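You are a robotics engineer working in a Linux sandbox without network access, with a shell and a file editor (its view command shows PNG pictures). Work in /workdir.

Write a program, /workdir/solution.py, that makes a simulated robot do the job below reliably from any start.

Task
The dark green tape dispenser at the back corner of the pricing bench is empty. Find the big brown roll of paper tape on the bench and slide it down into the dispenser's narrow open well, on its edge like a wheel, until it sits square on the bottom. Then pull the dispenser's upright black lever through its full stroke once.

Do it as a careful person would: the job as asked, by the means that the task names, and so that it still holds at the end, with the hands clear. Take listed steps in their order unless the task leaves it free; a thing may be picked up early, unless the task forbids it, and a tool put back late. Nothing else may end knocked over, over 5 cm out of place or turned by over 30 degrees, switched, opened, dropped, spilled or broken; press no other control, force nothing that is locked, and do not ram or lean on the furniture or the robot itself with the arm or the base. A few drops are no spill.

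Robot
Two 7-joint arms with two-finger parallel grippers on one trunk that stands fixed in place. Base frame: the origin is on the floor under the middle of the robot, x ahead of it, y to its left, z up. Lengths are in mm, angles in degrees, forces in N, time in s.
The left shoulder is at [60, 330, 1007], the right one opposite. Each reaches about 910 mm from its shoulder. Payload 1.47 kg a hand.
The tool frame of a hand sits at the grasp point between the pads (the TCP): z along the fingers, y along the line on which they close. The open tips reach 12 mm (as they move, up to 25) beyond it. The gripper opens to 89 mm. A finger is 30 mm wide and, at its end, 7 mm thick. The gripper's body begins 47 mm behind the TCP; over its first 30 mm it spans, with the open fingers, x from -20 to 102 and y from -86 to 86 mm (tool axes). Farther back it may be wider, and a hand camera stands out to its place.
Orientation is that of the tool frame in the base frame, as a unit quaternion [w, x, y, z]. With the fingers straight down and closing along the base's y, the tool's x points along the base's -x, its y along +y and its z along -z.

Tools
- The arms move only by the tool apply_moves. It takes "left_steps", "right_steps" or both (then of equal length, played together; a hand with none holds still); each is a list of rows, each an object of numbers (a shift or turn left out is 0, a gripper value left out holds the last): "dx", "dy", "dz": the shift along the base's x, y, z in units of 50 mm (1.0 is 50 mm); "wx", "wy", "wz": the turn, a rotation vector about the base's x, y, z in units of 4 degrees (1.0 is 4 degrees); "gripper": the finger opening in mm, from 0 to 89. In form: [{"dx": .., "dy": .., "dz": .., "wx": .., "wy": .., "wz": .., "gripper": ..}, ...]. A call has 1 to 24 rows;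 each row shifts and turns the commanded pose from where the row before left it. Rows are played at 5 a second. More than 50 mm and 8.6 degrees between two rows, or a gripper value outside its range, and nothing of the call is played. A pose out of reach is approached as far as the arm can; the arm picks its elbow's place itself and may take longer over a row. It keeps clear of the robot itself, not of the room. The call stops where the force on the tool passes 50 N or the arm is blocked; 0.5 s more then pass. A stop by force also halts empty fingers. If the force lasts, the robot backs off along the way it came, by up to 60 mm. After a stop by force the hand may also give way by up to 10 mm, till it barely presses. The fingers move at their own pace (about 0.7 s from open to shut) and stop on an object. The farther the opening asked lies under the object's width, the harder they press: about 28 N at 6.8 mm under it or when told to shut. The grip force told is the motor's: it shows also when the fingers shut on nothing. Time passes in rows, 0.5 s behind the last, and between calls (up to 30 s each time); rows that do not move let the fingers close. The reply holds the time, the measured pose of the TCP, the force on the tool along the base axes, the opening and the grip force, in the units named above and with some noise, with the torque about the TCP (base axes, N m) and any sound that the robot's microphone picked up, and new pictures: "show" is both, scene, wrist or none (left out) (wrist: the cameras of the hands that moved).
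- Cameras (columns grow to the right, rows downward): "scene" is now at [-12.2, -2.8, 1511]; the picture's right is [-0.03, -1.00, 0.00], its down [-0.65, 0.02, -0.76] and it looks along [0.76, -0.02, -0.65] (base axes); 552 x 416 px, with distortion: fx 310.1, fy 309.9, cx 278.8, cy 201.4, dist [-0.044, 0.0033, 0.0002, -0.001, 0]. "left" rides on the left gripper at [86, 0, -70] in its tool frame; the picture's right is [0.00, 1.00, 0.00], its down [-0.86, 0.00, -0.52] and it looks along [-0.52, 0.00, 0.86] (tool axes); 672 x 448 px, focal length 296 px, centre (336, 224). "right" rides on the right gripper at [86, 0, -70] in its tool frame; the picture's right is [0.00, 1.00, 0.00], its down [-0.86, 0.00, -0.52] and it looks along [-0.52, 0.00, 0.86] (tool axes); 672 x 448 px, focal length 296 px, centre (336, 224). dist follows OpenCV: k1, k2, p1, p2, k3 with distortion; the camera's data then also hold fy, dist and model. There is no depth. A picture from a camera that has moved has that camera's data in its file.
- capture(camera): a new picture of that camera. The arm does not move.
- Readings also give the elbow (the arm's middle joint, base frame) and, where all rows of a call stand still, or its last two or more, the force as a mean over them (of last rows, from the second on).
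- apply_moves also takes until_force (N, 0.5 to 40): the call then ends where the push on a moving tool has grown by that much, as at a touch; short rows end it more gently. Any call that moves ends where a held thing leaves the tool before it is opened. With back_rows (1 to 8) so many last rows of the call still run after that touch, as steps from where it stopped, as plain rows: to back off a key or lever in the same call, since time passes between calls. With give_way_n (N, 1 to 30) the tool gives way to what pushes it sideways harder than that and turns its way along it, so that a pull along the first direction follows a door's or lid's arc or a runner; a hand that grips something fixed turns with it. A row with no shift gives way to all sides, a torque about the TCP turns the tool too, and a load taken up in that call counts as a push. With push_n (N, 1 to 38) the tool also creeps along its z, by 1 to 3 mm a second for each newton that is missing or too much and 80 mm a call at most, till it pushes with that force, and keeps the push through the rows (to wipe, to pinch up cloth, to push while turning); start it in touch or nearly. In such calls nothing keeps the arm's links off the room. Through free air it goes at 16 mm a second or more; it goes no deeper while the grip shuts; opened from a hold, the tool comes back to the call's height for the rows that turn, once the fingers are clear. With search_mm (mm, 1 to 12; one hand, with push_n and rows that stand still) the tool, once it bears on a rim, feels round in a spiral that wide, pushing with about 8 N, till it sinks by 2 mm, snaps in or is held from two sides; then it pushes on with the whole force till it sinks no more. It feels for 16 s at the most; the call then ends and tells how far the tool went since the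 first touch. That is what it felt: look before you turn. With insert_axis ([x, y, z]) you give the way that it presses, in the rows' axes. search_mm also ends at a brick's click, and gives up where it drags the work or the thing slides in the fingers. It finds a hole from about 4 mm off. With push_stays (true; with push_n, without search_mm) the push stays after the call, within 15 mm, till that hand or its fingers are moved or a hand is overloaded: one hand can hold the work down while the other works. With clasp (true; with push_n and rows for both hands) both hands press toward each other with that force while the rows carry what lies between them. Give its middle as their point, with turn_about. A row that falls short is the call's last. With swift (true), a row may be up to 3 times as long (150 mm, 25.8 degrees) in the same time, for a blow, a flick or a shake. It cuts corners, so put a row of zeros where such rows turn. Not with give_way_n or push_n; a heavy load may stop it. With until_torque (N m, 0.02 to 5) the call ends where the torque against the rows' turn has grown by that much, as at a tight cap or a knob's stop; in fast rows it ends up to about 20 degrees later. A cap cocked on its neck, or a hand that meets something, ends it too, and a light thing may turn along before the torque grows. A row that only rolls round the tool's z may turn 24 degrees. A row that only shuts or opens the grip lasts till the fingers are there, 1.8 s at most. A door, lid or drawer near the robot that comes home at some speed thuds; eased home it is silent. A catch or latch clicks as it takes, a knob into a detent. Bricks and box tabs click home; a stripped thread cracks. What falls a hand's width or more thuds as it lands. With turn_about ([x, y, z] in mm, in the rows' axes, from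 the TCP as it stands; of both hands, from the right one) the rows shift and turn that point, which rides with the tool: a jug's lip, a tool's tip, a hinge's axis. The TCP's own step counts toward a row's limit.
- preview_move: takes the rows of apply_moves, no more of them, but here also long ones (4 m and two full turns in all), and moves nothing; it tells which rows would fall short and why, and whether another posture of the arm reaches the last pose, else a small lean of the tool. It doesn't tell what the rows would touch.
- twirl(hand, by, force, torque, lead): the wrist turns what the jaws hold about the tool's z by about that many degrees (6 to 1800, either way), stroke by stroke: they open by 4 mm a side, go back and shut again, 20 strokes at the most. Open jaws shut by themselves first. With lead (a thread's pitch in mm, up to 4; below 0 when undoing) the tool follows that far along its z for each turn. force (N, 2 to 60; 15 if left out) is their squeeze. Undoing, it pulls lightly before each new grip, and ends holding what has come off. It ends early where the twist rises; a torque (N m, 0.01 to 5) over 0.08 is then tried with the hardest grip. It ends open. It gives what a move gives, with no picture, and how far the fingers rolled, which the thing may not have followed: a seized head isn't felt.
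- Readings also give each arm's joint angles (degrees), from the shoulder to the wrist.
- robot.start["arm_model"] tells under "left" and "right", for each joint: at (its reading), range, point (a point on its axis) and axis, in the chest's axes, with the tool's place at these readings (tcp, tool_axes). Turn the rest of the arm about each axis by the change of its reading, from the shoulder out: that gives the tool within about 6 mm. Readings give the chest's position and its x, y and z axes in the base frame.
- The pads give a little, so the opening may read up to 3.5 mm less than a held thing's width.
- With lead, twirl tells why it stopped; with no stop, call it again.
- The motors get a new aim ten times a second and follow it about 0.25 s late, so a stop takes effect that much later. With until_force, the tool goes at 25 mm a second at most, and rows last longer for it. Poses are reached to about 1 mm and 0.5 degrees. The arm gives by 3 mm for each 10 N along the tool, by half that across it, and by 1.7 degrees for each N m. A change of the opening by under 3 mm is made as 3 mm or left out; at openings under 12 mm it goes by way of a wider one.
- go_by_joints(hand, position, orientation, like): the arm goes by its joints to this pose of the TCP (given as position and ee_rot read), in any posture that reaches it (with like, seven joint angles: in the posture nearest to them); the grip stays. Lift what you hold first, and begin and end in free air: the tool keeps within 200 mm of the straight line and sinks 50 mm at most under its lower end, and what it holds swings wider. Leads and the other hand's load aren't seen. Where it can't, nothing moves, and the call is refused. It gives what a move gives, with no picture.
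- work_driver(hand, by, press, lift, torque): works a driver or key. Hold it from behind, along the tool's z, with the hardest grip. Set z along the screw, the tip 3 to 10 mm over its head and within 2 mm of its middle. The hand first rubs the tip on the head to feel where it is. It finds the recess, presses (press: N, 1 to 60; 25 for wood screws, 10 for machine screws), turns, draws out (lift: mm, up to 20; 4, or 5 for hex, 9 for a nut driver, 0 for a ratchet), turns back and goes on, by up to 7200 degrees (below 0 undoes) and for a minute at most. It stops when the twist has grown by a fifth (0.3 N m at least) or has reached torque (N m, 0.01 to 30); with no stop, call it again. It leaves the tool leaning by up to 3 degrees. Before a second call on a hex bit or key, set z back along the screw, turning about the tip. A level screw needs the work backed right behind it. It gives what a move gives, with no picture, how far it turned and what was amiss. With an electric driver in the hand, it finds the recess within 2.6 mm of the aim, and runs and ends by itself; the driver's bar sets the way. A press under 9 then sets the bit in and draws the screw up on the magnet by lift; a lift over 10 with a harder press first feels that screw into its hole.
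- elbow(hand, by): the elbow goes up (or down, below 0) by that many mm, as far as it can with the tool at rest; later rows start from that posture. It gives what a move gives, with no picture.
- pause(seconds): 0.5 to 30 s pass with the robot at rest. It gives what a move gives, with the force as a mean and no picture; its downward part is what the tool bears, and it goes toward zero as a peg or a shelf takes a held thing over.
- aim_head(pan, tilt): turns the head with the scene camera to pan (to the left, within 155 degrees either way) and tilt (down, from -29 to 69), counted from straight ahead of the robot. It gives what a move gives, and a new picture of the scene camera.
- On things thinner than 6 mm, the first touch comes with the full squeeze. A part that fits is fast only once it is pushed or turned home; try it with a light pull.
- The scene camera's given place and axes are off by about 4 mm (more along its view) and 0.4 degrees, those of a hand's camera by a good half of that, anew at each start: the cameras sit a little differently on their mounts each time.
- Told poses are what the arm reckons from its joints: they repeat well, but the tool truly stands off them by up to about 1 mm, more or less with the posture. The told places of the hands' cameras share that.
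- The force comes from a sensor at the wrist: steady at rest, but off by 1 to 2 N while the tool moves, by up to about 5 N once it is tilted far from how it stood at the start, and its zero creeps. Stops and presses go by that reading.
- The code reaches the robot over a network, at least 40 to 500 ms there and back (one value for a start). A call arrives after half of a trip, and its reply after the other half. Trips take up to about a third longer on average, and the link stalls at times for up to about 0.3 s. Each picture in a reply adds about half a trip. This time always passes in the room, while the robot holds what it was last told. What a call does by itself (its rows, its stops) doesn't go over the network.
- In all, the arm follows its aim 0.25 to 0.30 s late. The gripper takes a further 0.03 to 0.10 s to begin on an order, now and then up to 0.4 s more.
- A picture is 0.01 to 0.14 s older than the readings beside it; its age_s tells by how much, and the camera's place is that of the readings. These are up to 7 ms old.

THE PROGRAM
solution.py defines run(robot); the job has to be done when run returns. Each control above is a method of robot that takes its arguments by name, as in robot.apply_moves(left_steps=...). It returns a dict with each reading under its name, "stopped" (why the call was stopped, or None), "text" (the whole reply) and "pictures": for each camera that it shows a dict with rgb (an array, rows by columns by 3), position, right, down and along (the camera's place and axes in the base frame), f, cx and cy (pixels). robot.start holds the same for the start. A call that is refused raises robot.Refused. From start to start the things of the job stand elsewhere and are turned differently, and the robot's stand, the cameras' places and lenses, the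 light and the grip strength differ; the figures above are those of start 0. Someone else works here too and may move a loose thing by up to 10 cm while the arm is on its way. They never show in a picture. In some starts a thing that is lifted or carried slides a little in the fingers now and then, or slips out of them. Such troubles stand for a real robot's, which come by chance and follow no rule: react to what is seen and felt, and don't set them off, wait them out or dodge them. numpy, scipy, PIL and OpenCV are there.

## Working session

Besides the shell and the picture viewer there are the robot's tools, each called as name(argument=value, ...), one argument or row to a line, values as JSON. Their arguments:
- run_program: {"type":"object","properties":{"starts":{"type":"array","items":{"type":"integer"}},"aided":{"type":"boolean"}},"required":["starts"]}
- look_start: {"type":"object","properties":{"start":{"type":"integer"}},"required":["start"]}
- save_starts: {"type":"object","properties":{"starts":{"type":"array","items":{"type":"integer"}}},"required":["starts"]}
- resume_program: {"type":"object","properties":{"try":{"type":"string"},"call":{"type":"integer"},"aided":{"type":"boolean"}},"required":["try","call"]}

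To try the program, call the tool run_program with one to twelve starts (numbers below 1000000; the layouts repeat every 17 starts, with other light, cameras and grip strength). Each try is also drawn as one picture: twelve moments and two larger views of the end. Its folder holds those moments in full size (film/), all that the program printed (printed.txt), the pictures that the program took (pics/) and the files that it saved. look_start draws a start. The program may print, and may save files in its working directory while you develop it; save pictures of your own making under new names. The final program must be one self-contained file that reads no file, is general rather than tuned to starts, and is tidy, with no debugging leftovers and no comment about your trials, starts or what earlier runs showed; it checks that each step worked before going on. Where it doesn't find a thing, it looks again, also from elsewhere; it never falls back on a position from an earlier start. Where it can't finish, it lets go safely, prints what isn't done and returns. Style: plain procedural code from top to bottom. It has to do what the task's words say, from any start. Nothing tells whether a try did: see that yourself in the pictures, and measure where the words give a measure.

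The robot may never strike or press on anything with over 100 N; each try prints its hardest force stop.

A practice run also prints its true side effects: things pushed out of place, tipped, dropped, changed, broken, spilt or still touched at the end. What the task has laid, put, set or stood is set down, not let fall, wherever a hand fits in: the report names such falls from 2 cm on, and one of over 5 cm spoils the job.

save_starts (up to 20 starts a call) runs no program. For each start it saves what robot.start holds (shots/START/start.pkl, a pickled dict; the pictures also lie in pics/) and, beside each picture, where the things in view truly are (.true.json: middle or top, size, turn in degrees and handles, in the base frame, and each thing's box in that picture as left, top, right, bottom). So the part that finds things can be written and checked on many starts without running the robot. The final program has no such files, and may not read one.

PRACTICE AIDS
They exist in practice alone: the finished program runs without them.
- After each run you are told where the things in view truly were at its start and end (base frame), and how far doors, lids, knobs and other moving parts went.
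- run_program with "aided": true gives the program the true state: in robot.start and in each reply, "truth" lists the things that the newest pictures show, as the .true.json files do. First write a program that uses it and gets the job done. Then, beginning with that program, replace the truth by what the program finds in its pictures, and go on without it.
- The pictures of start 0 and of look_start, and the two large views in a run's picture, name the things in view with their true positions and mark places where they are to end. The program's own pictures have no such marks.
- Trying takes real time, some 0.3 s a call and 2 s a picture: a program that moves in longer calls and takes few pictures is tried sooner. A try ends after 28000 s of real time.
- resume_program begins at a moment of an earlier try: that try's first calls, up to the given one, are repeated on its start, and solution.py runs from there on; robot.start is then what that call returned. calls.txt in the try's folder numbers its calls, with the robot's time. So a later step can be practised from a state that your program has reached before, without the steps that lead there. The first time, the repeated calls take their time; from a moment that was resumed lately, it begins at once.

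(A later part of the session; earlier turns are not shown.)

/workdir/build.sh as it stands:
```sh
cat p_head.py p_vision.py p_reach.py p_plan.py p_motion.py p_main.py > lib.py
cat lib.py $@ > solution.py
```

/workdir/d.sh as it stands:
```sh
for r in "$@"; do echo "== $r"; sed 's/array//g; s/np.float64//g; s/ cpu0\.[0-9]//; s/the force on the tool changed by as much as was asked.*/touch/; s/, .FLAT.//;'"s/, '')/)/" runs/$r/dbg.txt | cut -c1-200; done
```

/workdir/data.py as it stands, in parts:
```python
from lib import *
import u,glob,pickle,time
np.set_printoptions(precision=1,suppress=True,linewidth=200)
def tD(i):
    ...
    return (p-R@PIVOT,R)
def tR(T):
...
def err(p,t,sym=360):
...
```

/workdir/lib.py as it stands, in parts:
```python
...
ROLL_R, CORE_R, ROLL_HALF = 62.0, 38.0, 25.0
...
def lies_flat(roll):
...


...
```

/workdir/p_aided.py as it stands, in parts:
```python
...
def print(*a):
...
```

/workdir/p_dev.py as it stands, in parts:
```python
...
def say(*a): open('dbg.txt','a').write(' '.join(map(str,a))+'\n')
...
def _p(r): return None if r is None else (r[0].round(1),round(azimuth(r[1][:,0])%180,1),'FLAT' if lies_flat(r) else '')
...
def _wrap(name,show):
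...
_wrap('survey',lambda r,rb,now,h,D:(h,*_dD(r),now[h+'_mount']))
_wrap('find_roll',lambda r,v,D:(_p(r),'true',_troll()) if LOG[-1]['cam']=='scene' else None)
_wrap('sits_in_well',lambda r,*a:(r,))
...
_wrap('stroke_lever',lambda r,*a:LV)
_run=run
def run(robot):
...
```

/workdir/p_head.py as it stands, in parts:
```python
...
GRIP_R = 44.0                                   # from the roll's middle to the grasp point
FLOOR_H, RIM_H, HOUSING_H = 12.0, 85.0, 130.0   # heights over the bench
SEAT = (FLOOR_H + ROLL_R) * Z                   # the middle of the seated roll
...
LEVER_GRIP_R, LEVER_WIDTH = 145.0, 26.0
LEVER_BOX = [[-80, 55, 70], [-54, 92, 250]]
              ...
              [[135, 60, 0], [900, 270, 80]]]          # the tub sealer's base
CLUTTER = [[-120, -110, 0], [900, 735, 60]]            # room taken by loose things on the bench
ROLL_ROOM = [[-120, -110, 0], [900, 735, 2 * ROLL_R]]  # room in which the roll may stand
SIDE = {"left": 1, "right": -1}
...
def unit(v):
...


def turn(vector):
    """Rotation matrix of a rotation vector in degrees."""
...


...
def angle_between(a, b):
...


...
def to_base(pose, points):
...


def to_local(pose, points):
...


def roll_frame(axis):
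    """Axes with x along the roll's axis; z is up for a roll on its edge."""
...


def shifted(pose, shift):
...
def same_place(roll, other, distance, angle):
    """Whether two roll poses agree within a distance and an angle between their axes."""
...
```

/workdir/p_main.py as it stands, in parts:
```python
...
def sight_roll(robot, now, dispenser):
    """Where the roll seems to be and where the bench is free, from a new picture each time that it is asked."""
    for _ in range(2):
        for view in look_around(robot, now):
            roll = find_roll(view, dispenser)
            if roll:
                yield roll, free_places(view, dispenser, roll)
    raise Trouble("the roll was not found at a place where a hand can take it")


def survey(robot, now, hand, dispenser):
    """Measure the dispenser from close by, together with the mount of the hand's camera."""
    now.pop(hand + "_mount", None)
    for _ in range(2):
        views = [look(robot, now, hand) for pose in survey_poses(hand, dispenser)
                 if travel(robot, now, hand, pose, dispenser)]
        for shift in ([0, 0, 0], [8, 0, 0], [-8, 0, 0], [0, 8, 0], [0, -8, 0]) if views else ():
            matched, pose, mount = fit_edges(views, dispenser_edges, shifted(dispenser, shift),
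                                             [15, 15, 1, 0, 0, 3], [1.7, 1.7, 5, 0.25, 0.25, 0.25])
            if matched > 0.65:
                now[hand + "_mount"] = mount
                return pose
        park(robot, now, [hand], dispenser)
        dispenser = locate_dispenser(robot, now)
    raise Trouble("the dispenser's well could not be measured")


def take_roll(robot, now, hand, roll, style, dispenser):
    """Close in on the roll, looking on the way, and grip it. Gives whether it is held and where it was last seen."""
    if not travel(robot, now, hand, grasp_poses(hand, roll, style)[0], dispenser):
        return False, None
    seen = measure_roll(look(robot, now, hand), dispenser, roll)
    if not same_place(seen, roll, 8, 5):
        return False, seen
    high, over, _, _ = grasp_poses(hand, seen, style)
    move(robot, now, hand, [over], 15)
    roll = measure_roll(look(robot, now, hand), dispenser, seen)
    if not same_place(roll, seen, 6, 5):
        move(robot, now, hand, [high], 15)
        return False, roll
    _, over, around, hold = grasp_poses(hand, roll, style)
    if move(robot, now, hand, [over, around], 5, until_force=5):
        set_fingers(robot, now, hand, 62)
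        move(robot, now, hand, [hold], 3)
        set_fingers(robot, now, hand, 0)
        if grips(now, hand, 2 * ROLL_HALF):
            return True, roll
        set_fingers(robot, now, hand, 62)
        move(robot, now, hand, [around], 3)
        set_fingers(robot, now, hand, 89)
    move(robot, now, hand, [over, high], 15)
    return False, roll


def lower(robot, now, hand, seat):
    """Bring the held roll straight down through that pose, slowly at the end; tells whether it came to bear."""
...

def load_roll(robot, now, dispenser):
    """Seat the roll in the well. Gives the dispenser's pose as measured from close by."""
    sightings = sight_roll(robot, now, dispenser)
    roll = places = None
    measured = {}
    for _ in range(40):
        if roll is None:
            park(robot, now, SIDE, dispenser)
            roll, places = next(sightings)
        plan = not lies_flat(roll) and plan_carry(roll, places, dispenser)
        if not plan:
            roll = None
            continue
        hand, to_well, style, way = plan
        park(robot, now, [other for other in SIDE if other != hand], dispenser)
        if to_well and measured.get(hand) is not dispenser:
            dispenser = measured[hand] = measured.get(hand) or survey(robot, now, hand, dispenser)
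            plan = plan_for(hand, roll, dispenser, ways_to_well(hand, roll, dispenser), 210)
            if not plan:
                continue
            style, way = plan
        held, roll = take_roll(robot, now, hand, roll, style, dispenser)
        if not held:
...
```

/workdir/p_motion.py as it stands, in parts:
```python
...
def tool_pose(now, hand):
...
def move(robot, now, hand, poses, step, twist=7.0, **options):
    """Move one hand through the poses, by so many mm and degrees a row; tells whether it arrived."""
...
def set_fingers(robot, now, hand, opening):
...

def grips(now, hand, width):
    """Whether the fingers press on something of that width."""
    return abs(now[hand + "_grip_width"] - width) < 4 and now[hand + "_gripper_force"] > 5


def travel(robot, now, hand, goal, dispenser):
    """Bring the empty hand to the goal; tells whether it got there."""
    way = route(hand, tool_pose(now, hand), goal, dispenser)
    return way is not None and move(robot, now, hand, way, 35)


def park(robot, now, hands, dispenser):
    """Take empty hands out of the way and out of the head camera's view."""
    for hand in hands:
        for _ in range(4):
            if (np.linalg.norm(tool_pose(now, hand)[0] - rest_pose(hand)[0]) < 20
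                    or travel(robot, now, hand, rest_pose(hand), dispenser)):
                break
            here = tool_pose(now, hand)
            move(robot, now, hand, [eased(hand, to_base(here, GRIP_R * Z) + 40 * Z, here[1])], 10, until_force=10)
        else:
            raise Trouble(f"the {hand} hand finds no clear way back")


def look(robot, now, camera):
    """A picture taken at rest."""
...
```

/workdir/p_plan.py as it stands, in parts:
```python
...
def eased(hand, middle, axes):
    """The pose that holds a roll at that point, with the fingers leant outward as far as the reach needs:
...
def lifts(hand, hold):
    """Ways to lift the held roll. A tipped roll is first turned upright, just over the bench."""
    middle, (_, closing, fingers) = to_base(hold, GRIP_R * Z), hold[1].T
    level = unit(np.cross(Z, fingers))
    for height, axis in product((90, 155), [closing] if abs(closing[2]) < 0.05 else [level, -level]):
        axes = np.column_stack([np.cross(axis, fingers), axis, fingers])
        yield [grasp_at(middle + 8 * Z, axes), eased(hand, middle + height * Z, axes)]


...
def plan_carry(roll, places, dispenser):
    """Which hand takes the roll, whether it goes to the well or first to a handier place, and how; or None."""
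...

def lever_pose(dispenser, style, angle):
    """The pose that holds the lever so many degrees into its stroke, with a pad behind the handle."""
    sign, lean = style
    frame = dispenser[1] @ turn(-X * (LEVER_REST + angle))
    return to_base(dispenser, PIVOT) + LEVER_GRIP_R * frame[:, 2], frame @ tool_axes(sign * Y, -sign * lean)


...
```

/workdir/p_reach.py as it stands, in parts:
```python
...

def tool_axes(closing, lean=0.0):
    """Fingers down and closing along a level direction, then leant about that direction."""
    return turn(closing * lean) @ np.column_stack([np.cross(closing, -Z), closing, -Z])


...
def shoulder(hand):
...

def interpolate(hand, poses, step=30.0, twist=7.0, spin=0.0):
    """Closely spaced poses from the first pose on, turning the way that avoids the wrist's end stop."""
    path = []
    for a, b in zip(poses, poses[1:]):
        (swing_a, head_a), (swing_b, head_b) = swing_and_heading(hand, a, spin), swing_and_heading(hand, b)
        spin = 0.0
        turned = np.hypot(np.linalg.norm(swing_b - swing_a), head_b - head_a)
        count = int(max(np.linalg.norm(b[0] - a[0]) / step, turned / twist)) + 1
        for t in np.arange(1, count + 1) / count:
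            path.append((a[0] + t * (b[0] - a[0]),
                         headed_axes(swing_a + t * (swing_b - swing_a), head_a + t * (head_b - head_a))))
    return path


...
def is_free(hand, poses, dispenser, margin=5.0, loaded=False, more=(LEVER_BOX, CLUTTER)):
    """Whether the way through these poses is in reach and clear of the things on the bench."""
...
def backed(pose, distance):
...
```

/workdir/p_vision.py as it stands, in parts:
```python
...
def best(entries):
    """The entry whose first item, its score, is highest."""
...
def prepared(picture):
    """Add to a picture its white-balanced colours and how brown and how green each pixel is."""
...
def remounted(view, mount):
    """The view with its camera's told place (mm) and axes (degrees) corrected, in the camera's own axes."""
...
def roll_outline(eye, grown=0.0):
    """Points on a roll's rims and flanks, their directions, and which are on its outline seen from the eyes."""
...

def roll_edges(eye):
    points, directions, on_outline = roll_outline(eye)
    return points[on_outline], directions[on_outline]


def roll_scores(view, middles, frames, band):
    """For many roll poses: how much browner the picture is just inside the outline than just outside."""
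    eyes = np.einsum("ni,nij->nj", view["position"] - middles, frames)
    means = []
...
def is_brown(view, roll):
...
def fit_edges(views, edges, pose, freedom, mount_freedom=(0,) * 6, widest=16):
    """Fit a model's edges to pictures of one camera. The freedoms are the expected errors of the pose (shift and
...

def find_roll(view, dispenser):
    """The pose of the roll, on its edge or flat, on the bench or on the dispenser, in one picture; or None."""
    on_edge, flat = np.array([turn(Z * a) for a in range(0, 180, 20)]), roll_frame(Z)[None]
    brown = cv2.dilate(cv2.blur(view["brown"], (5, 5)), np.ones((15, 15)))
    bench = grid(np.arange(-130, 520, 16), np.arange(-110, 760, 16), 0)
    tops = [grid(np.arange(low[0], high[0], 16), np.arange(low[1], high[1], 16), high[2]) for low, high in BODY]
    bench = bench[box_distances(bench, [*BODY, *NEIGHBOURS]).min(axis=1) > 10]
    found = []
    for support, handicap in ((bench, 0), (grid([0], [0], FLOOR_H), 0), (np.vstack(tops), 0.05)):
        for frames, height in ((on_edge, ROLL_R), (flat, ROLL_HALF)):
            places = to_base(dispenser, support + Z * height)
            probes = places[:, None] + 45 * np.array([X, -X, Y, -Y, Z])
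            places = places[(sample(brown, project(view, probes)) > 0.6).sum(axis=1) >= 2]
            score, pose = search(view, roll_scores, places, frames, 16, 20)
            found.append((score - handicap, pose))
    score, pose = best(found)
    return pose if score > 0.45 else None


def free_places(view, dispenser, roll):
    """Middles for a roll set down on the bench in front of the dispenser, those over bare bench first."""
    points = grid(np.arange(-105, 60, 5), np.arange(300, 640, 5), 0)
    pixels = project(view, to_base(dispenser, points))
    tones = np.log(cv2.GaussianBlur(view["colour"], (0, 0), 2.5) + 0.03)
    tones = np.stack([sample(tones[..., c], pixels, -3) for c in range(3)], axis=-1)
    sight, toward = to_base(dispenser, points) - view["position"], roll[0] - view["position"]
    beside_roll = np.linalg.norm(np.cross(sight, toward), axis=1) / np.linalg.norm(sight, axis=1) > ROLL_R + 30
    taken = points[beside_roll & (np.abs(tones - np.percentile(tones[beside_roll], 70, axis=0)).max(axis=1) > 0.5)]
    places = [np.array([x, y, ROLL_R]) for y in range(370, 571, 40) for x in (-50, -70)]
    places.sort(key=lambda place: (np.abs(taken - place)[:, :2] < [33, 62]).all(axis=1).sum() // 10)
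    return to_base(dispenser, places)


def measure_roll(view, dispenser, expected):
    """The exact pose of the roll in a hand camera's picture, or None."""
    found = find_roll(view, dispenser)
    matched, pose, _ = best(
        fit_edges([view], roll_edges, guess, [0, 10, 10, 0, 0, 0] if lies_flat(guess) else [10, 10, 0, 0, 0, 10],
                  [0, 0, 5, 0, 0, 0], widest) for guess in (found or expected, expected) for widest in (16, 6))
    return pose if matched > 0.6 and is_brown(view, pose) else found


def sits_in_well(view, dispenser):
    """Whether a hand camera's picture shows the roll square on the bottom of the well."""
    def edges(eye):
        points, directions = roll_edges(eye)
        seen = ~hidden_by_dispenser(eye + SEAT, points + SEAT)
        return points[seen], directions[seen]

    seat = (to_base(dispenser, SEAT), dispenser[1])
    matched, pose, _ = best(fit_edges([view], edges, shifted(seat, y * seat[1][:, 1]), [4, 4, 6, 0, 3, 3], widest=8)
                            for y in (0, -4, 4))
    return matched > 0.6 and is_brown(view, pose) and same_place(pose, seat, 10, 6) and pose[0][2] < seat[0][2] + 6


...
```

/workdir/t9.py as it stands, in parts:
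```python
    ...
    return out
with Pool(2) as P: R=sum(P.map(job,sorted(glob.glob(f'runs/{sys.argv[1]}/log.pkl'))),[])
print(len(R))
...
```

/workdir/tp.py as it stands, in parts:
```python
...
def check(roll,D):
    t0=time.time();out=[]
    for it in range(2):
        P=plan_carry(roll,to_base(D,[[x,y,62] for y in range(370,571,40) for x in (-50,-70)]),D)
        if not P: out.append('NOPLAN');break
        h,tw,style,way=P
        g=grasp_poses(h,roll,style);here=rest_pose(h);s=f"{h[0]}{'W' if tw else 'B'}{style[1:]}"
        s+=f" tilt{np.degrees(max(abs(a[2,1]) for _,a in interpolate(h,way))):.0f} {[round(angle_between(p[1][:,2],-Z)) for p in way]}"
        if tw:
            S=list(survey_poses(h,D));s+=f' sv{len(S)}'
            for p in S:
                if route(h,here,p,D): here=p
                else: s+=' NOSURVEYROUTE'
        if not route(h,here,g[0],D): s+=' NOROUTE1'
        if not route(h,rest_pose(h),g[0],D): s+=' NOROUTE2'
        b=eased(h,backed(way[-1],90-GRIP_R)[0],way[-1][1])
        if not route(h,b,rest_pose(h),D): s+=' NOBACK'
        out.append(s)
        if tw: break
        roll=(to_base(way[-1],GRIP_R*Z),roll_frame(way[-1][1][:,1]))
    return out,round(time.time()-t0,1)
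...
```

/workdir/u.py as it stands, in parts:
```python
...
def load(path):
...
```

```bash
cd /workdir && python - <<'E'
s=open('p_vision.py').read()
s=s.replace('''def roll_edges(eye):
    points, directions, on_outline = roll_outline(eye)
    return points[on_outline], directions[on_outline]
''','''def roll_edges(eye):
    """Points on the roll's outline and on the rim of its core where a face is well seen, and their directions."""
    points, directions, on_outline = roll_outline(eye)
    facing = (eye[0] - points[:, 0]) * np.sign(points[:, 0]) > 0.4 * np.linalg.norm(eye)
    on_core = facing & (np.abs(points[:, 0]) == ROLL_HALF) & (np.arange(len(points)) % 2 == 0)
    core = points[on_core] * [1, CORE_R / ROLL_R, CORE_R / ROLL_R]
    return np.vstack([points[on_outline], core]), np.vstack([directions[on_outline], directions[on_core]])
''')
a=s.index('def find_roll');b=s.index('def free_places')
t=s[a:b].replace('def find_roll(view, dispenser):','def roll_candidates(view, dispenser):').replace('''"""The pose of the roll, on its edge or flat, on the bench or on the dispenser, in one picture; or None."""''','''"""Poses that the roll may have in a picture, likeliest first: on its edge or flat, on the bench or the dispenser."""''')
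t=t[:t.index('    score, pose = best(found)')]+'''    found.sort(key=lambda entry: -entry[0])
    return [pose for score, pose in found if score > max(0.45, found[0][0] - 0.25)]


'''
s=s[:a]+t+s[b:]
a=s.index('def measure_roll');b=s.index('def sits_in_well')
s=s[:a]+'''def measure_roll(view, dispenser, expected):
    """The exact pose of the roll in a hand camera's picture, or None."""
    candidates = roll_candidates(view, dispenser)
    fits = [(0.6, candidates[0] if candidates else None)]
    for guess, widest in product([*candidates, expected], (16, 6)):
        freedom = [6, 10, 10, 0, 6, 6] if lies_flat(guess) else [10, 10, 0, 0, 0, 10]
        matched, pose, mount = fit_edges([view], roll_edges, guess, freedom, [0, 0, 5, 0, 0, 0], widest)
        if is_brown(view, pose) and abs(mount[2]) < 20:
            fits.append((matched, pose))
    return best(fits)[1]


'''+s[b:]
open('p_vision.py','w').write(s)
s=open('p_main.py').read()
s=s.replace('''            roll = find_roll(view, dispenser)
            if roll:
''','''            for roll in roll_candidates(view, dispenser)[:1]:
''')
open('p_main.py','w').write(s)
s=open('p_dev.py').read()
s=s.replace("_wrap('find_roll',lambda r,v,D:(_p(r),","_wrap('roll_candidates',lambda r,v,D:(_p(r[0] if r else None),")
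open('p_dev.py','w').write(s)
E
sed -i "s/; s\/, .FLAT.\/\/;/;/" d.sh
sh build.sh p_dev.py
cat > t12.py <<'E'
from data import *
import sys,re
from multiprocessing import Pool
def job(f):
    L=pickle.load(open(f,'rb'));out=[];M={}
    for line in open(f.replace('log.pkl','dbg.txt')):
        if ' survey ' in line: M[line.split()[2]]=np.array(re.findall(r'\[([^\]]*)\]',line)[-1].split(),float)
    for k,l in enumerate(L):
        if l.get('tag')!='measure_roll' or not l['truth']: continue
        t=tR(l['truth'])
        if not t: continue
        v=remounted(prepared(l['pic']),M.get(l['cam'],np.zeros(6)));t0=time.time();r=measure_roll(v,*l['args'])
        e=err(r,t,180);o=err(l['out'],t,180)
        out.append((f.split('/')[1],k,e,o,r and lies_flat(r),t[0][2],r and r[1][:,0].round(2) if t[0][2]<900 else '',round(time.time()-t0,1)))
    return out
with Pool(2) as P: R=sum(P.map(job,sorted(glob.glob(f'runs/{sys.argv[1]}/log.pkl'))),[])
print(len(R),np.mean([r[-1] for r in R]))
for r in R:
    if r[2] is None or np.linalg.norm(r[2][:3])>4.5 or abs(r[2][3])>2 or r[5]<900: print(*r)
E
OMP_NUM_THREADS=1 python t12.py '00[678]*'
```

```text
143 0.2370629370629371
007_start9 4 [-3.7 -2.6  1.  -0.2] [-3.7 -2.6  1.  -0.2] False 911.0  0.3
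008_start24 2 [ 6.2 -1.6  0.  -0.1] [ 6.2 -1.6  0.  -0.1] False 912.0  0.2
008_start24 3 [ 6.  -1.3  0.  -0. ] [ 6.  -1.3  0.  -0. ] False 912.0  0.2
008_start24 6 [ 6.  -2.   0.   0.5] [ 6.  -2.   0.   0.5] False 912.0  0.2
008_start26 4 [-3.1  4.   0.   0.5] [-3.1  4.   0.   0.5] False 912.0  0.2
008_start26 5 [-3.4  3.3  0.   0.6] [-3.4  3.3  0.   0.6] False 912.0  0.2
008_start33 5 [-0.7 -2.5 -6.   2.5] [  5.5  -4.6 -13.  -41. ] True 888.0 [-0.2 -0.1  1. ] 0.3
008_start33 11 [ 1.7  0.9 -4.9 -5.5] [ -9.6   5.1  24.  -20. ] True 888.0 [-0.1 -0.1  1. ] 0.2
008_start33 12 [ 1.7 -3.3 -5.1  0.6] [  1.1   1.3 -13.  -41. ] True 888.0 [-0.2 -0.1  1. ] 0.2
008_start33 14 [ 0.6 -4.1 -3.9  1. ] [  4.6  -0.9 -13.  -41. ] True 888.0 [-0.2 -0.1  1. ] 0.4
008_start33 16 [ 0.6 -6.4 -3.8  1.1] [ 14.2 -16.5 -13.  -41. ] True 888.0 [-0.2 -0.1  1. ] 0.3
008_start33 18 [ 0.5 -0.2 -6.8 -0.7] [  0.    0.1 -13.  -41. ] True 888.0 [-0.1 -0.1  1. ] 0.2
008_start33 25 [-0.7  1.3 -5.9 19. ] [ -3.3   1.  -13.  -41. ] True 888.0 [-0.  -0.1  1. ] 0.2
008_start33 27 [ -1.6 -25.1 -13.  -41. ] [ -1.6 -25.1 -13.  -41. ] True 888.0 [0. 0. 1.] 0.4
008_start33 29 [ 0.7 -6.7 -3.7  1.3] [ 13.9 -19.7 -13.  -41. ] True 888.0 [-0.2 -0.1  1. ] 0.3
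008_start33 31 [ 0.5 -0.4 -6.7 -3. ] [ -0.3  -0.3 -13.  -41. ] True 888.0 [-0.1 -0.1  1. ] 0.4
```

```bash
cd /workdir && python - <<'E'
s=open('p_head.py').read()
a=s.index('CLUTTER =');b=s.index('SIDE =')
s=s[:a]+'''CLUTTER = [[-120, -110, 0], [900, 735, 60]]            # room that loose things on the bench may take
INNER_CLUTTER = [[-10, -110, 0], [900, 735, 60]]       # the same without the strip along the bench's edge
BENCH_TOP = [[-120, -110, -850], [900, 735, 12]]
ROLL_ROOM = [[-120, -110, 0], [900, 735, 2 * ROLL_R]]  # room in which the roll may stand
'''+s[b:]
open('p_head.py','w').write(s)
s=open('p_reach.py').read()
s=s.replace('''def tool_axes(closing, lean=0.0):
    """Fingers down and closing along a level direction, then leant about that direction."""
    return turn(closing * lean) @ np.column_stack([np.cross(closing, -Z), closing, -Z])''','''def tool_axes(closing, lean=0.0, fingers=-Z):
    """Fingers that close along a direction and are then leant about it."""
    return turn(closing * lean) @ np.column_stack([np.cross(closing, fingers), closing, fingers])''')
s=s.replace('def interpolate(hand, poses, step=30.0, twist=7.0, spin=0.0):','def interpolate(hand, poses, step, twist, spin=0.0):')
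open('p_reach.py','w').write(s)
s=open('p_plan.py').read()
s=s.replace('axes = np.column_stack([np.cross(axis, fingers), axis, fingers])','axes = tool_axes(axis, 0, fingers)')
s=s.replace('''def lever_pose''','''def plans_to_stand_up(roll, places, dispenser):
    """Hands and poses that take a fallen roll by its wall, lift it, turn it on its edge and set it down."""
    up = roll[1][:, 0] * np.sign(roll[1][2, 0])
    headings = sorted(range(-150, 181, 30), key=abs)
    for lean, heading, hand, sign in product((0, 15, 30, 42), headings, SIDE, (1, -1)):
        outward = unit(np.cross(up, turn(Z * heading) @ dispenser[1][:, 1]))
        lying = (roll[0], np.column_stack([up, outward, np.cross(up, outward)]))
        hold = (to_base(lying, WALL_GRIP), tool_axes(sign * outward, -lean, -up))
        lifted = shifted(backed(hold, 60), 85 * Z)
        if not is_free(hand, [lifted, lifted, hold], dispenser, more=[LEVER_BOX, BENCH_TOP]):
            continue
        for middle, spin, yaw in product(places[:4], (0, 30, -30), headings):
            axis = turn(Z * yaw) @ -dispenser[1][:, 0]
            standing = (middle, turn(axis * spin) @ np.column_stack([axis, Z, np.cross(axis, Z)]))
            seat = (to_base(standing, WALL_GRIP), standing[1] @ lying[1].T @ hold[1])
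            over, away = shifted(seat, 75 * Z), backed(seat, 55)
            if (angle_between(seat[1][:, 2], seat[0] - shoulder(hand)) > 35
                    and is_free(hand, [over, seat, away], dispenser, more=[LEVER_BOX, BENCH_TOP, INNER_CLUTTER])
                    and is_free(hand, [lifted, over], dispenser)
                    and plan_carry((middle, roll_frame(axis)), places, dispenser)):
                yield hand, hold, lifted, over, seat
                break


def lever_pose''')
open('p_plan.py','w').write(s)
s=open('p_head.py').read()
s=s.replace('FLOOR_H, RIM_H,','WALL_GRIP = [17.0, 47.0, 0.0]                   # the grasp point on a fallen roll: above and beside its middle\nFLOOR_H, RIM_H,',1)
open('p_head.py','w').write(s)
s=open('p_motion.py').read()
s=s.replace('twist=7.0','twist=6.5')
a=s.index('def grips');b=s.index('def travel')
s=s[:a]+'''def holds(now, hand):
    """Whether the fingers press on something."""
    return now[hand + "_grip_width"] > 15 and now[hand + "_gripper_force"] > 5


def grip(robot, now, hand, width, tolerance=4.0):
    """Shut the fingers; tells whether they hold something of that width."""
    set_fingers(robot, now, hand, 0)
    return holds(now, hand) and abs(now[hand + "_grip_width"] - width) < tolerance


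'''+s[b:]
s=s.replace('''def park(robot, now, hands, dispenser):
    """Take empty hands out of the way and out of the head camera's view."""
    for hand in hands:
''','''def park(robot, now, dispenser, but=None):
    """Take the empty hands, but for one, out of the way and out of the head camera's view."""
    for hand in [side for side in SIDE if side != but]:
''')
open('p_motion.py','w').write(s)
s=open('p_main.py').read()
s=s.replace('park(robot, now, SIDE, dispenser)','park(robot, now, dispenser)').replace('park(robot, now, [hand], dispenser)','park(robot, now, dispenser)').replace('park(robot, now, [other for other in SIDE if other != hand], dispenser)','park(robot, now, dispenser, but=hand)')
s=s.replace('''        set_fingers(robot, now, hand, 0)
        if grips(now, hand, 2 * ROLL_HALF):''','''        if grip(robot, now, hand, 2 * ROLL_HALF):''')
s=s.replace('''                set_fingers(robot, now, hand, 0)
                if grips(now, hand, LEVER_WIDTH):''','''                if grip(robot, now, hand, LEVER_WIDTH):''')
s=s.replace('grips(now, hand, 2 * ROLL_HALF)','holds(now, hand)')
s=s.replace('''def load_roll''','''def stand_roll_up(robot, now, roll, plan, dispenser):
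    """Take a fallen roll by its wall and stand it on its edge. Gives its pose if it lies elsewhere than planned."""
    hand, hold, lifted, over, seat = plan
    park(robot, now, dispenser, but=hand)
    if not travel(robot, now, hand, lifted, dispenser):
        return None
    seen = measure_roll(look(robot, now, hand), dispenser, roll)
    if not same_place(seen, roll, 5, 6):
        return seen
    set_fingers(robot, now, hand, 75)
    if (move(robot, now, hand, [backed(hold, 60), hold], 5, until_force=5) and grip(robot, now, hand, 30, 9)
            and move(robot, now, hand, [lifted, over], 15, 5)):
        lower(robot, now, hand, seat)
    elif holds(now, hand):
        lower(robot, now, hand, shifted(tool_pose(now, hand), -150 * Z))
    set_fingers(robot, now, hand, 55)
    away = backed(tool_pose(now, hand), 55)
    move(robot, now, hand, [away, shifted(away, 90 * Z), shifted(lifted, 40 * Z)], 15)
    set_fingers(robot, now, hand, 89)
    return None


def load_roll''')
s=s.replace('''        plan = not lies_flat(roll) and plan_carry(roll, places, dispenser)
''','''        if lies_flat(roll):
            plans = list(islice(plans_to_stand_up(roll, places, dispenser), 1 + tries_to_stand % 4))
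            roll = stand_roll_up(robot, now, roll, plans[-1], dispenser) if plans else None
            tries_to_stand += roll is None
            continue
        plan = plan_carry(roll, places, dispenser)
''').replace('    measured = {}\n    for','    measured = {}\n    tries_to_stand = 0\n    for')
open('p_main.py','w').write(s)
s=open('p_dev.py').read()
s=s.replace("_run=run","_wrap('stand_roll_up',lambda r,rb,now,roll,P,D:(P[0],'hold',P[1][0],P[1][1][:,2],'seat',to_local(D,P[4][0]),P[4][1][:,2]@D[1]))\n_wrap('grip',lambda r,rb,now,h,*a:None if r and a[0]!=30 else (r,now[h+'_grip_width']))\n_wrap('lower',lambda r,rb,now,h,seat:(r,tool_pose(now,h)[0]-seat[0],now[h+'_force'],now[h+'_grip_width'],now[h+'_joint angles']))\n_run=run")
open('p_dev.py','w').write(s)
E
cat > p_topple.py <<'E'
_take=take_roll;DONE=[]
def take_roll(robot,now,hand,roll,style,D):
    held,roll=_take(robot,now,hand,roll,style,D)
    if held and not DONE:
        DONE.append(1)
        a=roll[1][:,0];q=to_local(D,roll[0]);want=D[1]@(np.array([-30,470,62])-q);a=a*np.sign(a@want)
        set_fingers(robot,now,hand,80);T=tool_pose(now,hand)
        k=75+(30 if style[2] else 0)
        move(robot,now,hand,[eased(hand,to_base(T,GRIP_R*Z)+a*k+Z*8,T[1]),eased(hand,to_base(T,GRIP_R*Z)+a*k+Z*100,T[1])],6)
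        set_fingers(robot,now,hand,89);say('TOPPLED')
        return False,None
    return held,roll
E
sed -i 's/interpolate(h,way)/interpolate(h,way,30,7)/' tp.py
sh build.sh p_dev.py p_topple.py
cat > tp4.py <<'E'
from data import *
print(tool_axes(Y,-30)[:,0])
for i in (0,1,2,4,7,12,16):
  D=tD(i);places=to_base(D,[[x,y,62] for y in range(370,571,40) for x in (-50,-70)])
  for q in ([-50,400,25],[11,493,25],[100,520,25]):
    t0=time.time();P=next(plans_to_stand_up((to_base(D,q),roll_frame(Z)),places,D),None)
    print(i,q,P and (P[0],'f',P[1][1][:,2],'u',to_local(D,P[1][0])-q,'seat',to_local(D,P[4][0]),P[4][1][:,2]@D[1],'cam',P[4][1][:,0]@D[1]),round(time.time()-t0,1))
E
python tp4.py | sed 's/array//g'
```

```text
[-0.9  0.  -0.5]
0 [-50, 400, 25] ('left', 'f', ([ 0.,  0., -1.]), 'u', ([-47.,   0.,  17.]), 'seat', ([-78.9, 367. , 102.7]), ([ 0.5,  0.9, -0. ]), 'cam', ([-0.7,  0.4, -0.5])) 0.1
0 [11, 493, 25] ('left', 'f', ([ 0.,  0., -1.]), 'u', ([-47.,   0.,  17.]), 'seat', ([-78.9, 367. , 102.7]), ([ 0.5,  0.9, -0. ]), 'cam', ([-0.7,  0.4, -0.5])) 0.1
0 [100, 520, 25] ('left', 'f', ([ 0.,  0., -1.]), 'u', ([-47.,   0.,  17.]), 'seat', ([-78.9, 367. , 102.7]), ([ 0.5,  0.9, -0. ]), 'cam', ([-0.7,  0.4, -0.5])) 0.1
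1 [-50, 400, 25] ('left', 'f', ([ 0.,  0., -1.]), 'u', ([-47.,   0.,  17.]), 'seat', ([-78.9, 367. , 102.7]), ([ 0.5,  0.9, -0. ]), 'cam', ([-0.7,  0.4, -0.5])) 0.1
1 [11, 493, 25] ('left', 'f', ([ 0.,  0., -1.]), 'u', ([-47.,   0.,  17.]), 'seat', ([-78.9, 367. , 102.7]), ([ 0.5,  0.9, -0. ]), 'cam', ([-0.7,  0.4, -0.5])) 0.1
1 [100, 520, 25] ('left', 'f', ([ 0.,  0., -1.]), 'u', ([-47.,   0.,  17.]), 'seat', ([-78.9, 367. , 102.7]), ([ 0.5,  0.9, -0. ]), 'cam', ([-0.7,  0.4, -0.5])) 0.1
2 [-50, 400, 25] ('left', 'f', ([ 0.5,  0.1, -0.9]), 'u', ([-40.7,  23.5,  17. ]), 'seat', ([-67., 370., 109.]), ([ 0.9, -0.5,  0. ]), 'cam', ([0.5, 0.9, 0. ])) 1.5
2 [11, 493, 25] None 0.1
2 [100, 520, 25] None 0.1
4 [-50, 400, 25] ('left', 'f', ([ 0.,  0., -1.]), 'u', ([-47.,   0.,  17.]), 'seat', ([-78.9, 367. , 102.7]), ([ 0.5,  0.9, -0. ]), 'cam', ([-0.7,  0.4, -0.5])) 0.1
4 [11, 493, 25] ('left', 'f', ([ 0.,  0., -1.]), 'u', ([-47.,   0.,  17.]), 'seat', ([-78.9, 367. , 102.7]), ([ 0.5,  0.9, -0. ]), 'cam', ([-0.7,  0.4, -0.5])) 0.1
4 [100, 520, 25] ('left', 'f', ([ 0.,  0., -1.]), 'u', ([-47.,   0.,  17.]), 'seat', ([-78.9, 367. , 102.7]), ([ 0.5,  0.9, -0. ]), 'cam', ([-0.7,  0.4, -0.5])) 0.1
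7 [-50, 400, 25] ('left', 'f', ([ 0.,  0., -1.]), 'u', ([-47.,   0.,  17.]), 'seat', ([-58.5, 384.7, 109. ]), ([ 0.5, -0.9,  0. ]), 'cam', ([0.9, 0.5, 0. ])) 0.1
7 [11, 493, 25] ('left', 'f', ([ 0.,  0., -1.]), 'u', ([-47.,   0.,  17.]), 'seat', ([-58.5, 384.7, 109. ]), ([ 0.5, -0.9,  0. ]), 'cam', ([0.9, 0.5, 0. ])) 0.1
7 [100, 520, 25] ('left', 'f', ([ 0.,  0., -1.]), 'u', ([-47.,   0.,  17.]), 'seat', ([-58.5, 384.7, 109. ]), ([ 0.5, -0.9,  0. ]), 'cam', ([0.9, 0.5, 0. ])) 0.1
12 [-50, 400, 25] ('left', 'f', ([ 0.,  0., -1.]), 'u', ([-47.,   0.,  17.]), 'seat', ([-58.5, 384.7, 109. ]), ([ 0.5, -0.9,  0. ]), 'cam', ([0.9, 0.5, 0. ])) 0.0
12 [11, 493, 25] ('left', 'f', ([ 0.,  0., -1.]), 'u', ([-47.,   0.,  17.]), 'seat', ([-58.5, 384.7, 109. ]), ([ 0.5, -0.9,  0. ]), 'cam', ([0.9, 0.5, 0. ])) 0.1
12 [100, 520, 25] ('left', 'f', ([ 0.,  0., -1.]), 'u', ([-47.,   0.,  17.]), 'seat', ([-58.5, 384.7, 109. ]), ([ 0.5, -0.9,  0. ]), 'cam', ([0.9, 0.5, 0. ])) 0.0
16 [-50, 400, 25] ('left', 'f', ([ 0.2,  0.2, -1. ]), 'u', ([-47.,  -0.,  17.]), 'seat', ([-67., 370., 109.]), ([ 1. , -0.3,  0. ]), 'cam', ([0.3, 1. , 0. ])) 0.8
16 [11, 493, 25] None 0.2
16 [100, 520, 25] None 0.1
```

```bash
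cd /workdir && python - <<'E'
s=open('p_plan.py').read()
s=s.replace('tool_axes(sign * outward, -lean, -up)','tool_axes(sign * outward, lean, -up)')
s=s.replace('if (angle_between(seat[1][:, 2], seat[0] - shoulder(hand)) > 35\n','if (seat[1][2, 0] > -0.1 and angle_between(seat[1][:, 2], seat[0] - shoulder(hand)) > 25\n')
open('p_plan.py','w').write(s)
E
sh build.sh p_dev.py p_topple.py; python tp4.py | sed 's/array//g; s/[(),]//g' | awk 'NR==2||NR==5||(NR>=8&&NR<=11)||NR>=20'
```

```text
0 [-50 400 25] 'left' 'f' [ 0.  0. -1.] 'u' [-47.   0.  17.] 'seat' [-58.5 384.7 109. ] [ 0.5 -0.9  0. ] 'cam' [0.9 0.5 0. ] 0.1
1 [-50 400 25] 'left' 'f' [ 0.  0. -1.] 'u' [-47.   0.  17.] 'seat' [-73.5 387.  102.7] [ 0. -1. -0.] 'cam' [0.9 0.  0.5] 0.1
2 [-50 400 25] 'left' 'f' [ 0.5  0.1 -0.9] 'u' [-40.7  23.5  17. ] 'seat' [-50. 353. 109.] [0.5 0.9 0. ] 'cam' [ 0.9 -0.5 -0. ] 0.9
2 [11 493 25] None 0.1
2 [100 520 25] None 0.1
4 [-50 400 25] 'left' 'f' [ 0.  0. -1.] 'u' [-47.   0.  17.] 'seat' [-73.5 387.  102.7] [ 0. -1. -0.] 'cam' [0.9 0.  0.5] 0.1
16 [-50 400 25] 'left' 'f' [ 0.1 -0.2 -1. ] 'u' [-23.5 -40.7  17. ] 'seat' [-64.7 378.5 109. ] [ 1.  -0.3  0. ] 'cam' [0.3 1.  0. ] 0.9
16 [11 493 25] 'left' 'f' [ 0.5  0.1 -0.9] 'u' [-40.7  23.5  17. ] 'seat' [-50. 353. 109.] [0.5 0.9 0. ] 'cam' [ 0.9 -0.5 -0. ] 0.8
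16 [100 520 25] None 0.1
```

run_program(
  starts=[34,20,50,24],
  aided=true,
)

```text
start 34: the program ran to its end; ended at 256 s after 121 calls; force stops 0; side effects: none; picture: runs/009_start34/film.png
truly, at the start (base frame, mm): kraft tape roll middle [498.0, 255.0, 912.0], turned 10.0 degrees; tape dispenser lever middle [508.0, -213.0, 1040.0], turned to -0.0 degrees (shut 0.0, open 60.0)
truly, at the end (base frame, mm): kraft tape roll middle [576.0, -293.0, 923.0], turned 0.0 degrees; tape dispenser lever middle [508.0, -213.0, 1040.0], turned to -0.0 degrees (shut 0.0, open 60.0)
truly, parts that move: tape dispenser lever turns from 0 (shut) to 60 (open) degrees: -0 at the start, -0 to 60 on the way, -0 at the end; thermometer read key slides from 0 (shut) to 3 (open) mm: -0 at the start, -0 to 0.5 on the way, -0 at the end; tub sealer press lever turns from 0 (shut) to 35 (open) degrees: -0 at the start, -0 to -0 on the way, -0 at the end; tub sealer carriage slides from 0 (shut) to 120 (open) mm: 0 at the start, 0 to 0 on the way, 0 at the end; tub sealer power switch turns from -25 (shut) to 25 (open) degrees: -25 at the start, -25 to -25 on the way, -25 at the end; pricing bench fourth bay top drawer slides from 0 (shut) to 336 (open) mm: 0 at the start, 0 to 0 on the way, 0 at the end; pricing bench fourth bay middle drawer slides from 0 (shut) to 336 (open) mm: 0 at the start, 0 to 0 on the way, 0 at the end
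Done: the roll sits in the well and the lever went through its stroke once.

start 20: the program ran to its end; ended at 271 s after 127 calls; force stops 0; side effects: none; picture: runs/009_start20/film.png
truly, at the start (base frame, mm): kraft tape roll middle [350.0, 321.0, 911.0], turned -10.0 degrees; tape dispenser lever middle [358.0, -63.0, 1040.0], turned to -0.0 degrees (shut 0.0, open 60.0); cabbage pickle tub middle [535.0, 260.0, 880.0], turned 180.0 degrees; tub sealer press lever middle [680.0, -23.0, 1068.0], turned to -0.0 degrees (shut 0.0, open 35.0)
truly, at the end (base frame, mm): kraft tape roll middle [426.0, -142.0, 923.0], turned 0.0 degrees; tape dispenser lever middle [358.0, -63.0, 1040.0], turned to -0.0 degrees (shut 0.0, open 60.0); thermometer read key middle [440.0, 495.0, 881.0], slid to -0.0 (shut 0.0, open 3.0); infrared thermometer middle [440.0, 477.0, 864.0], turned 180.0 degrees
truly, parts that move: tape dispenser lever turns from 0 (shut) to 60 (open) degrees: -0 at the start, -0 to 60 on the way, -0 at the end; tub sealer press lever turns from 0 (shut) to 35 (open) degrees: -0 at the start, -0 to -0 on the way, -0 at the end; thermometer read key slides from 0 (shut) to 3 (open) mm: -0 at the start, -0 to -0 on the way, -0 at the end; tub sealer power switch turns from -25 (shut) to 25 (open) degrees: -25 at the start, -25 to -25 on the way, -25 at the end; tub sealer carriage slides from 0 (shut) to 120 (open) mm: 0 at the start, 0 to 0 on the way, 0 at the end
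Done: the roll sits in the well and the lever went through its stroke once.

start 50: the program ran to its end; ended at 269 s after 133 calls; force stops 0; side effects: none; picture: runs/009_start50/film.png
truly, at the start (base frame, mm): kraft tape roll middle [770.0, 183.0, 912.0], turned -9.0 degrees; tape dispenser roll well top [486.0, -186.0, 862.0], turned 135.0 degrees; tape dispenser lever middle [492.0, -86.0, 1040.0], turned to -0.0 degrees (shut 0.0, open 60.0); tub sealer press lever middle [747.0, -285.0, 1068.0], turned to -0.0 degrees (shut 0.0, open 35.0)
truly, at the end (base frame, mm): kraft tape roll middle [487.0, -186.0, 924.0], turned 135.0 degrees; tape dispenser lever middle [492.0, -86.0, 1040.0], turned to -0.0 degrees (shut 0.0, open 60.0)
truly, parts that move: tape dispenser lever turns from 0 (shut) to 60 (open) degrees: -0 at the start, -0 to 60 on the way, -0 at the end; tub sealer press lever turns from 0 (shut) to 35 (open) degrees: -0 at the start, -0 to -0 on the way, -0 at the end; thermometer read key slides from 0 (shut) to 3 (open) mm: -0 at the start, -0 to -0 on the way, -0 at the end; tub sealer power switch turns from -25 (shut) to 25 (open) degrees: -25 at the start, -25 to -25 on the way, -25 at the end; tub sealer carriage slides from 0 (shut) to 120 (open) mm: 0 at the start, 0 to 0 on the way, 0 at the end
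Done: the roll sits in the well and the lever went through its stroke once.

start 24: the program ran to its end; ended at 233 s after 107 calls; force stops 0; side effects: none; picture: runs/009_start24/film.png
truly, at the start (base frame, mm): kraft tape roll middle [583.0, 348.0, 912.0], turned 93.0 degrees; tape dispenser lever middle [558.0, -63.0, 1040.0], turned to -0.0 degrees (shut 0.0, open 60.0)
truly, at the end (base frame, mm): kraft tape roll middle [623.0, -140.0, 924.0], turned -180.0 degrees; tape dispenser lever middle [558.0, -63.0, 1040.0], turned to -0.0 degrees (shut 0.0, open 60.0)
truly, parts that move: tape dispenser lever turns from 0 (shut) to 60 (open) degrees: -0 at the start, -0 to 60 on the way, -0 at the end; thermometer read key slides from 0 (shut) to 3 (open) mm: -0 at the start, -0 to -0 on the way, -0 at the end; pricing bench fourth bay top drawer slides from 0 (shut) to 336 (open) mm: 0 at the start, 0 to 0 on the way, 0 at the end; tub sealer power switch turns from -25 (shut) to 25 (open) degrees: -25 at the start, -25 to -25 on the way, -25 at the end; tub sealer carriage slides from 0 (shut) to 120 (open) mm: 0 at the start, 0 to 0 on the way, 0 at the end; tub sealer press lever turns from 0 (shut) to 35 (open) degrees: -0 at the start, -0 to -0 on the way, -0 at the end
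Done: the roll sits in the well and the lever went through its stroke once.
```

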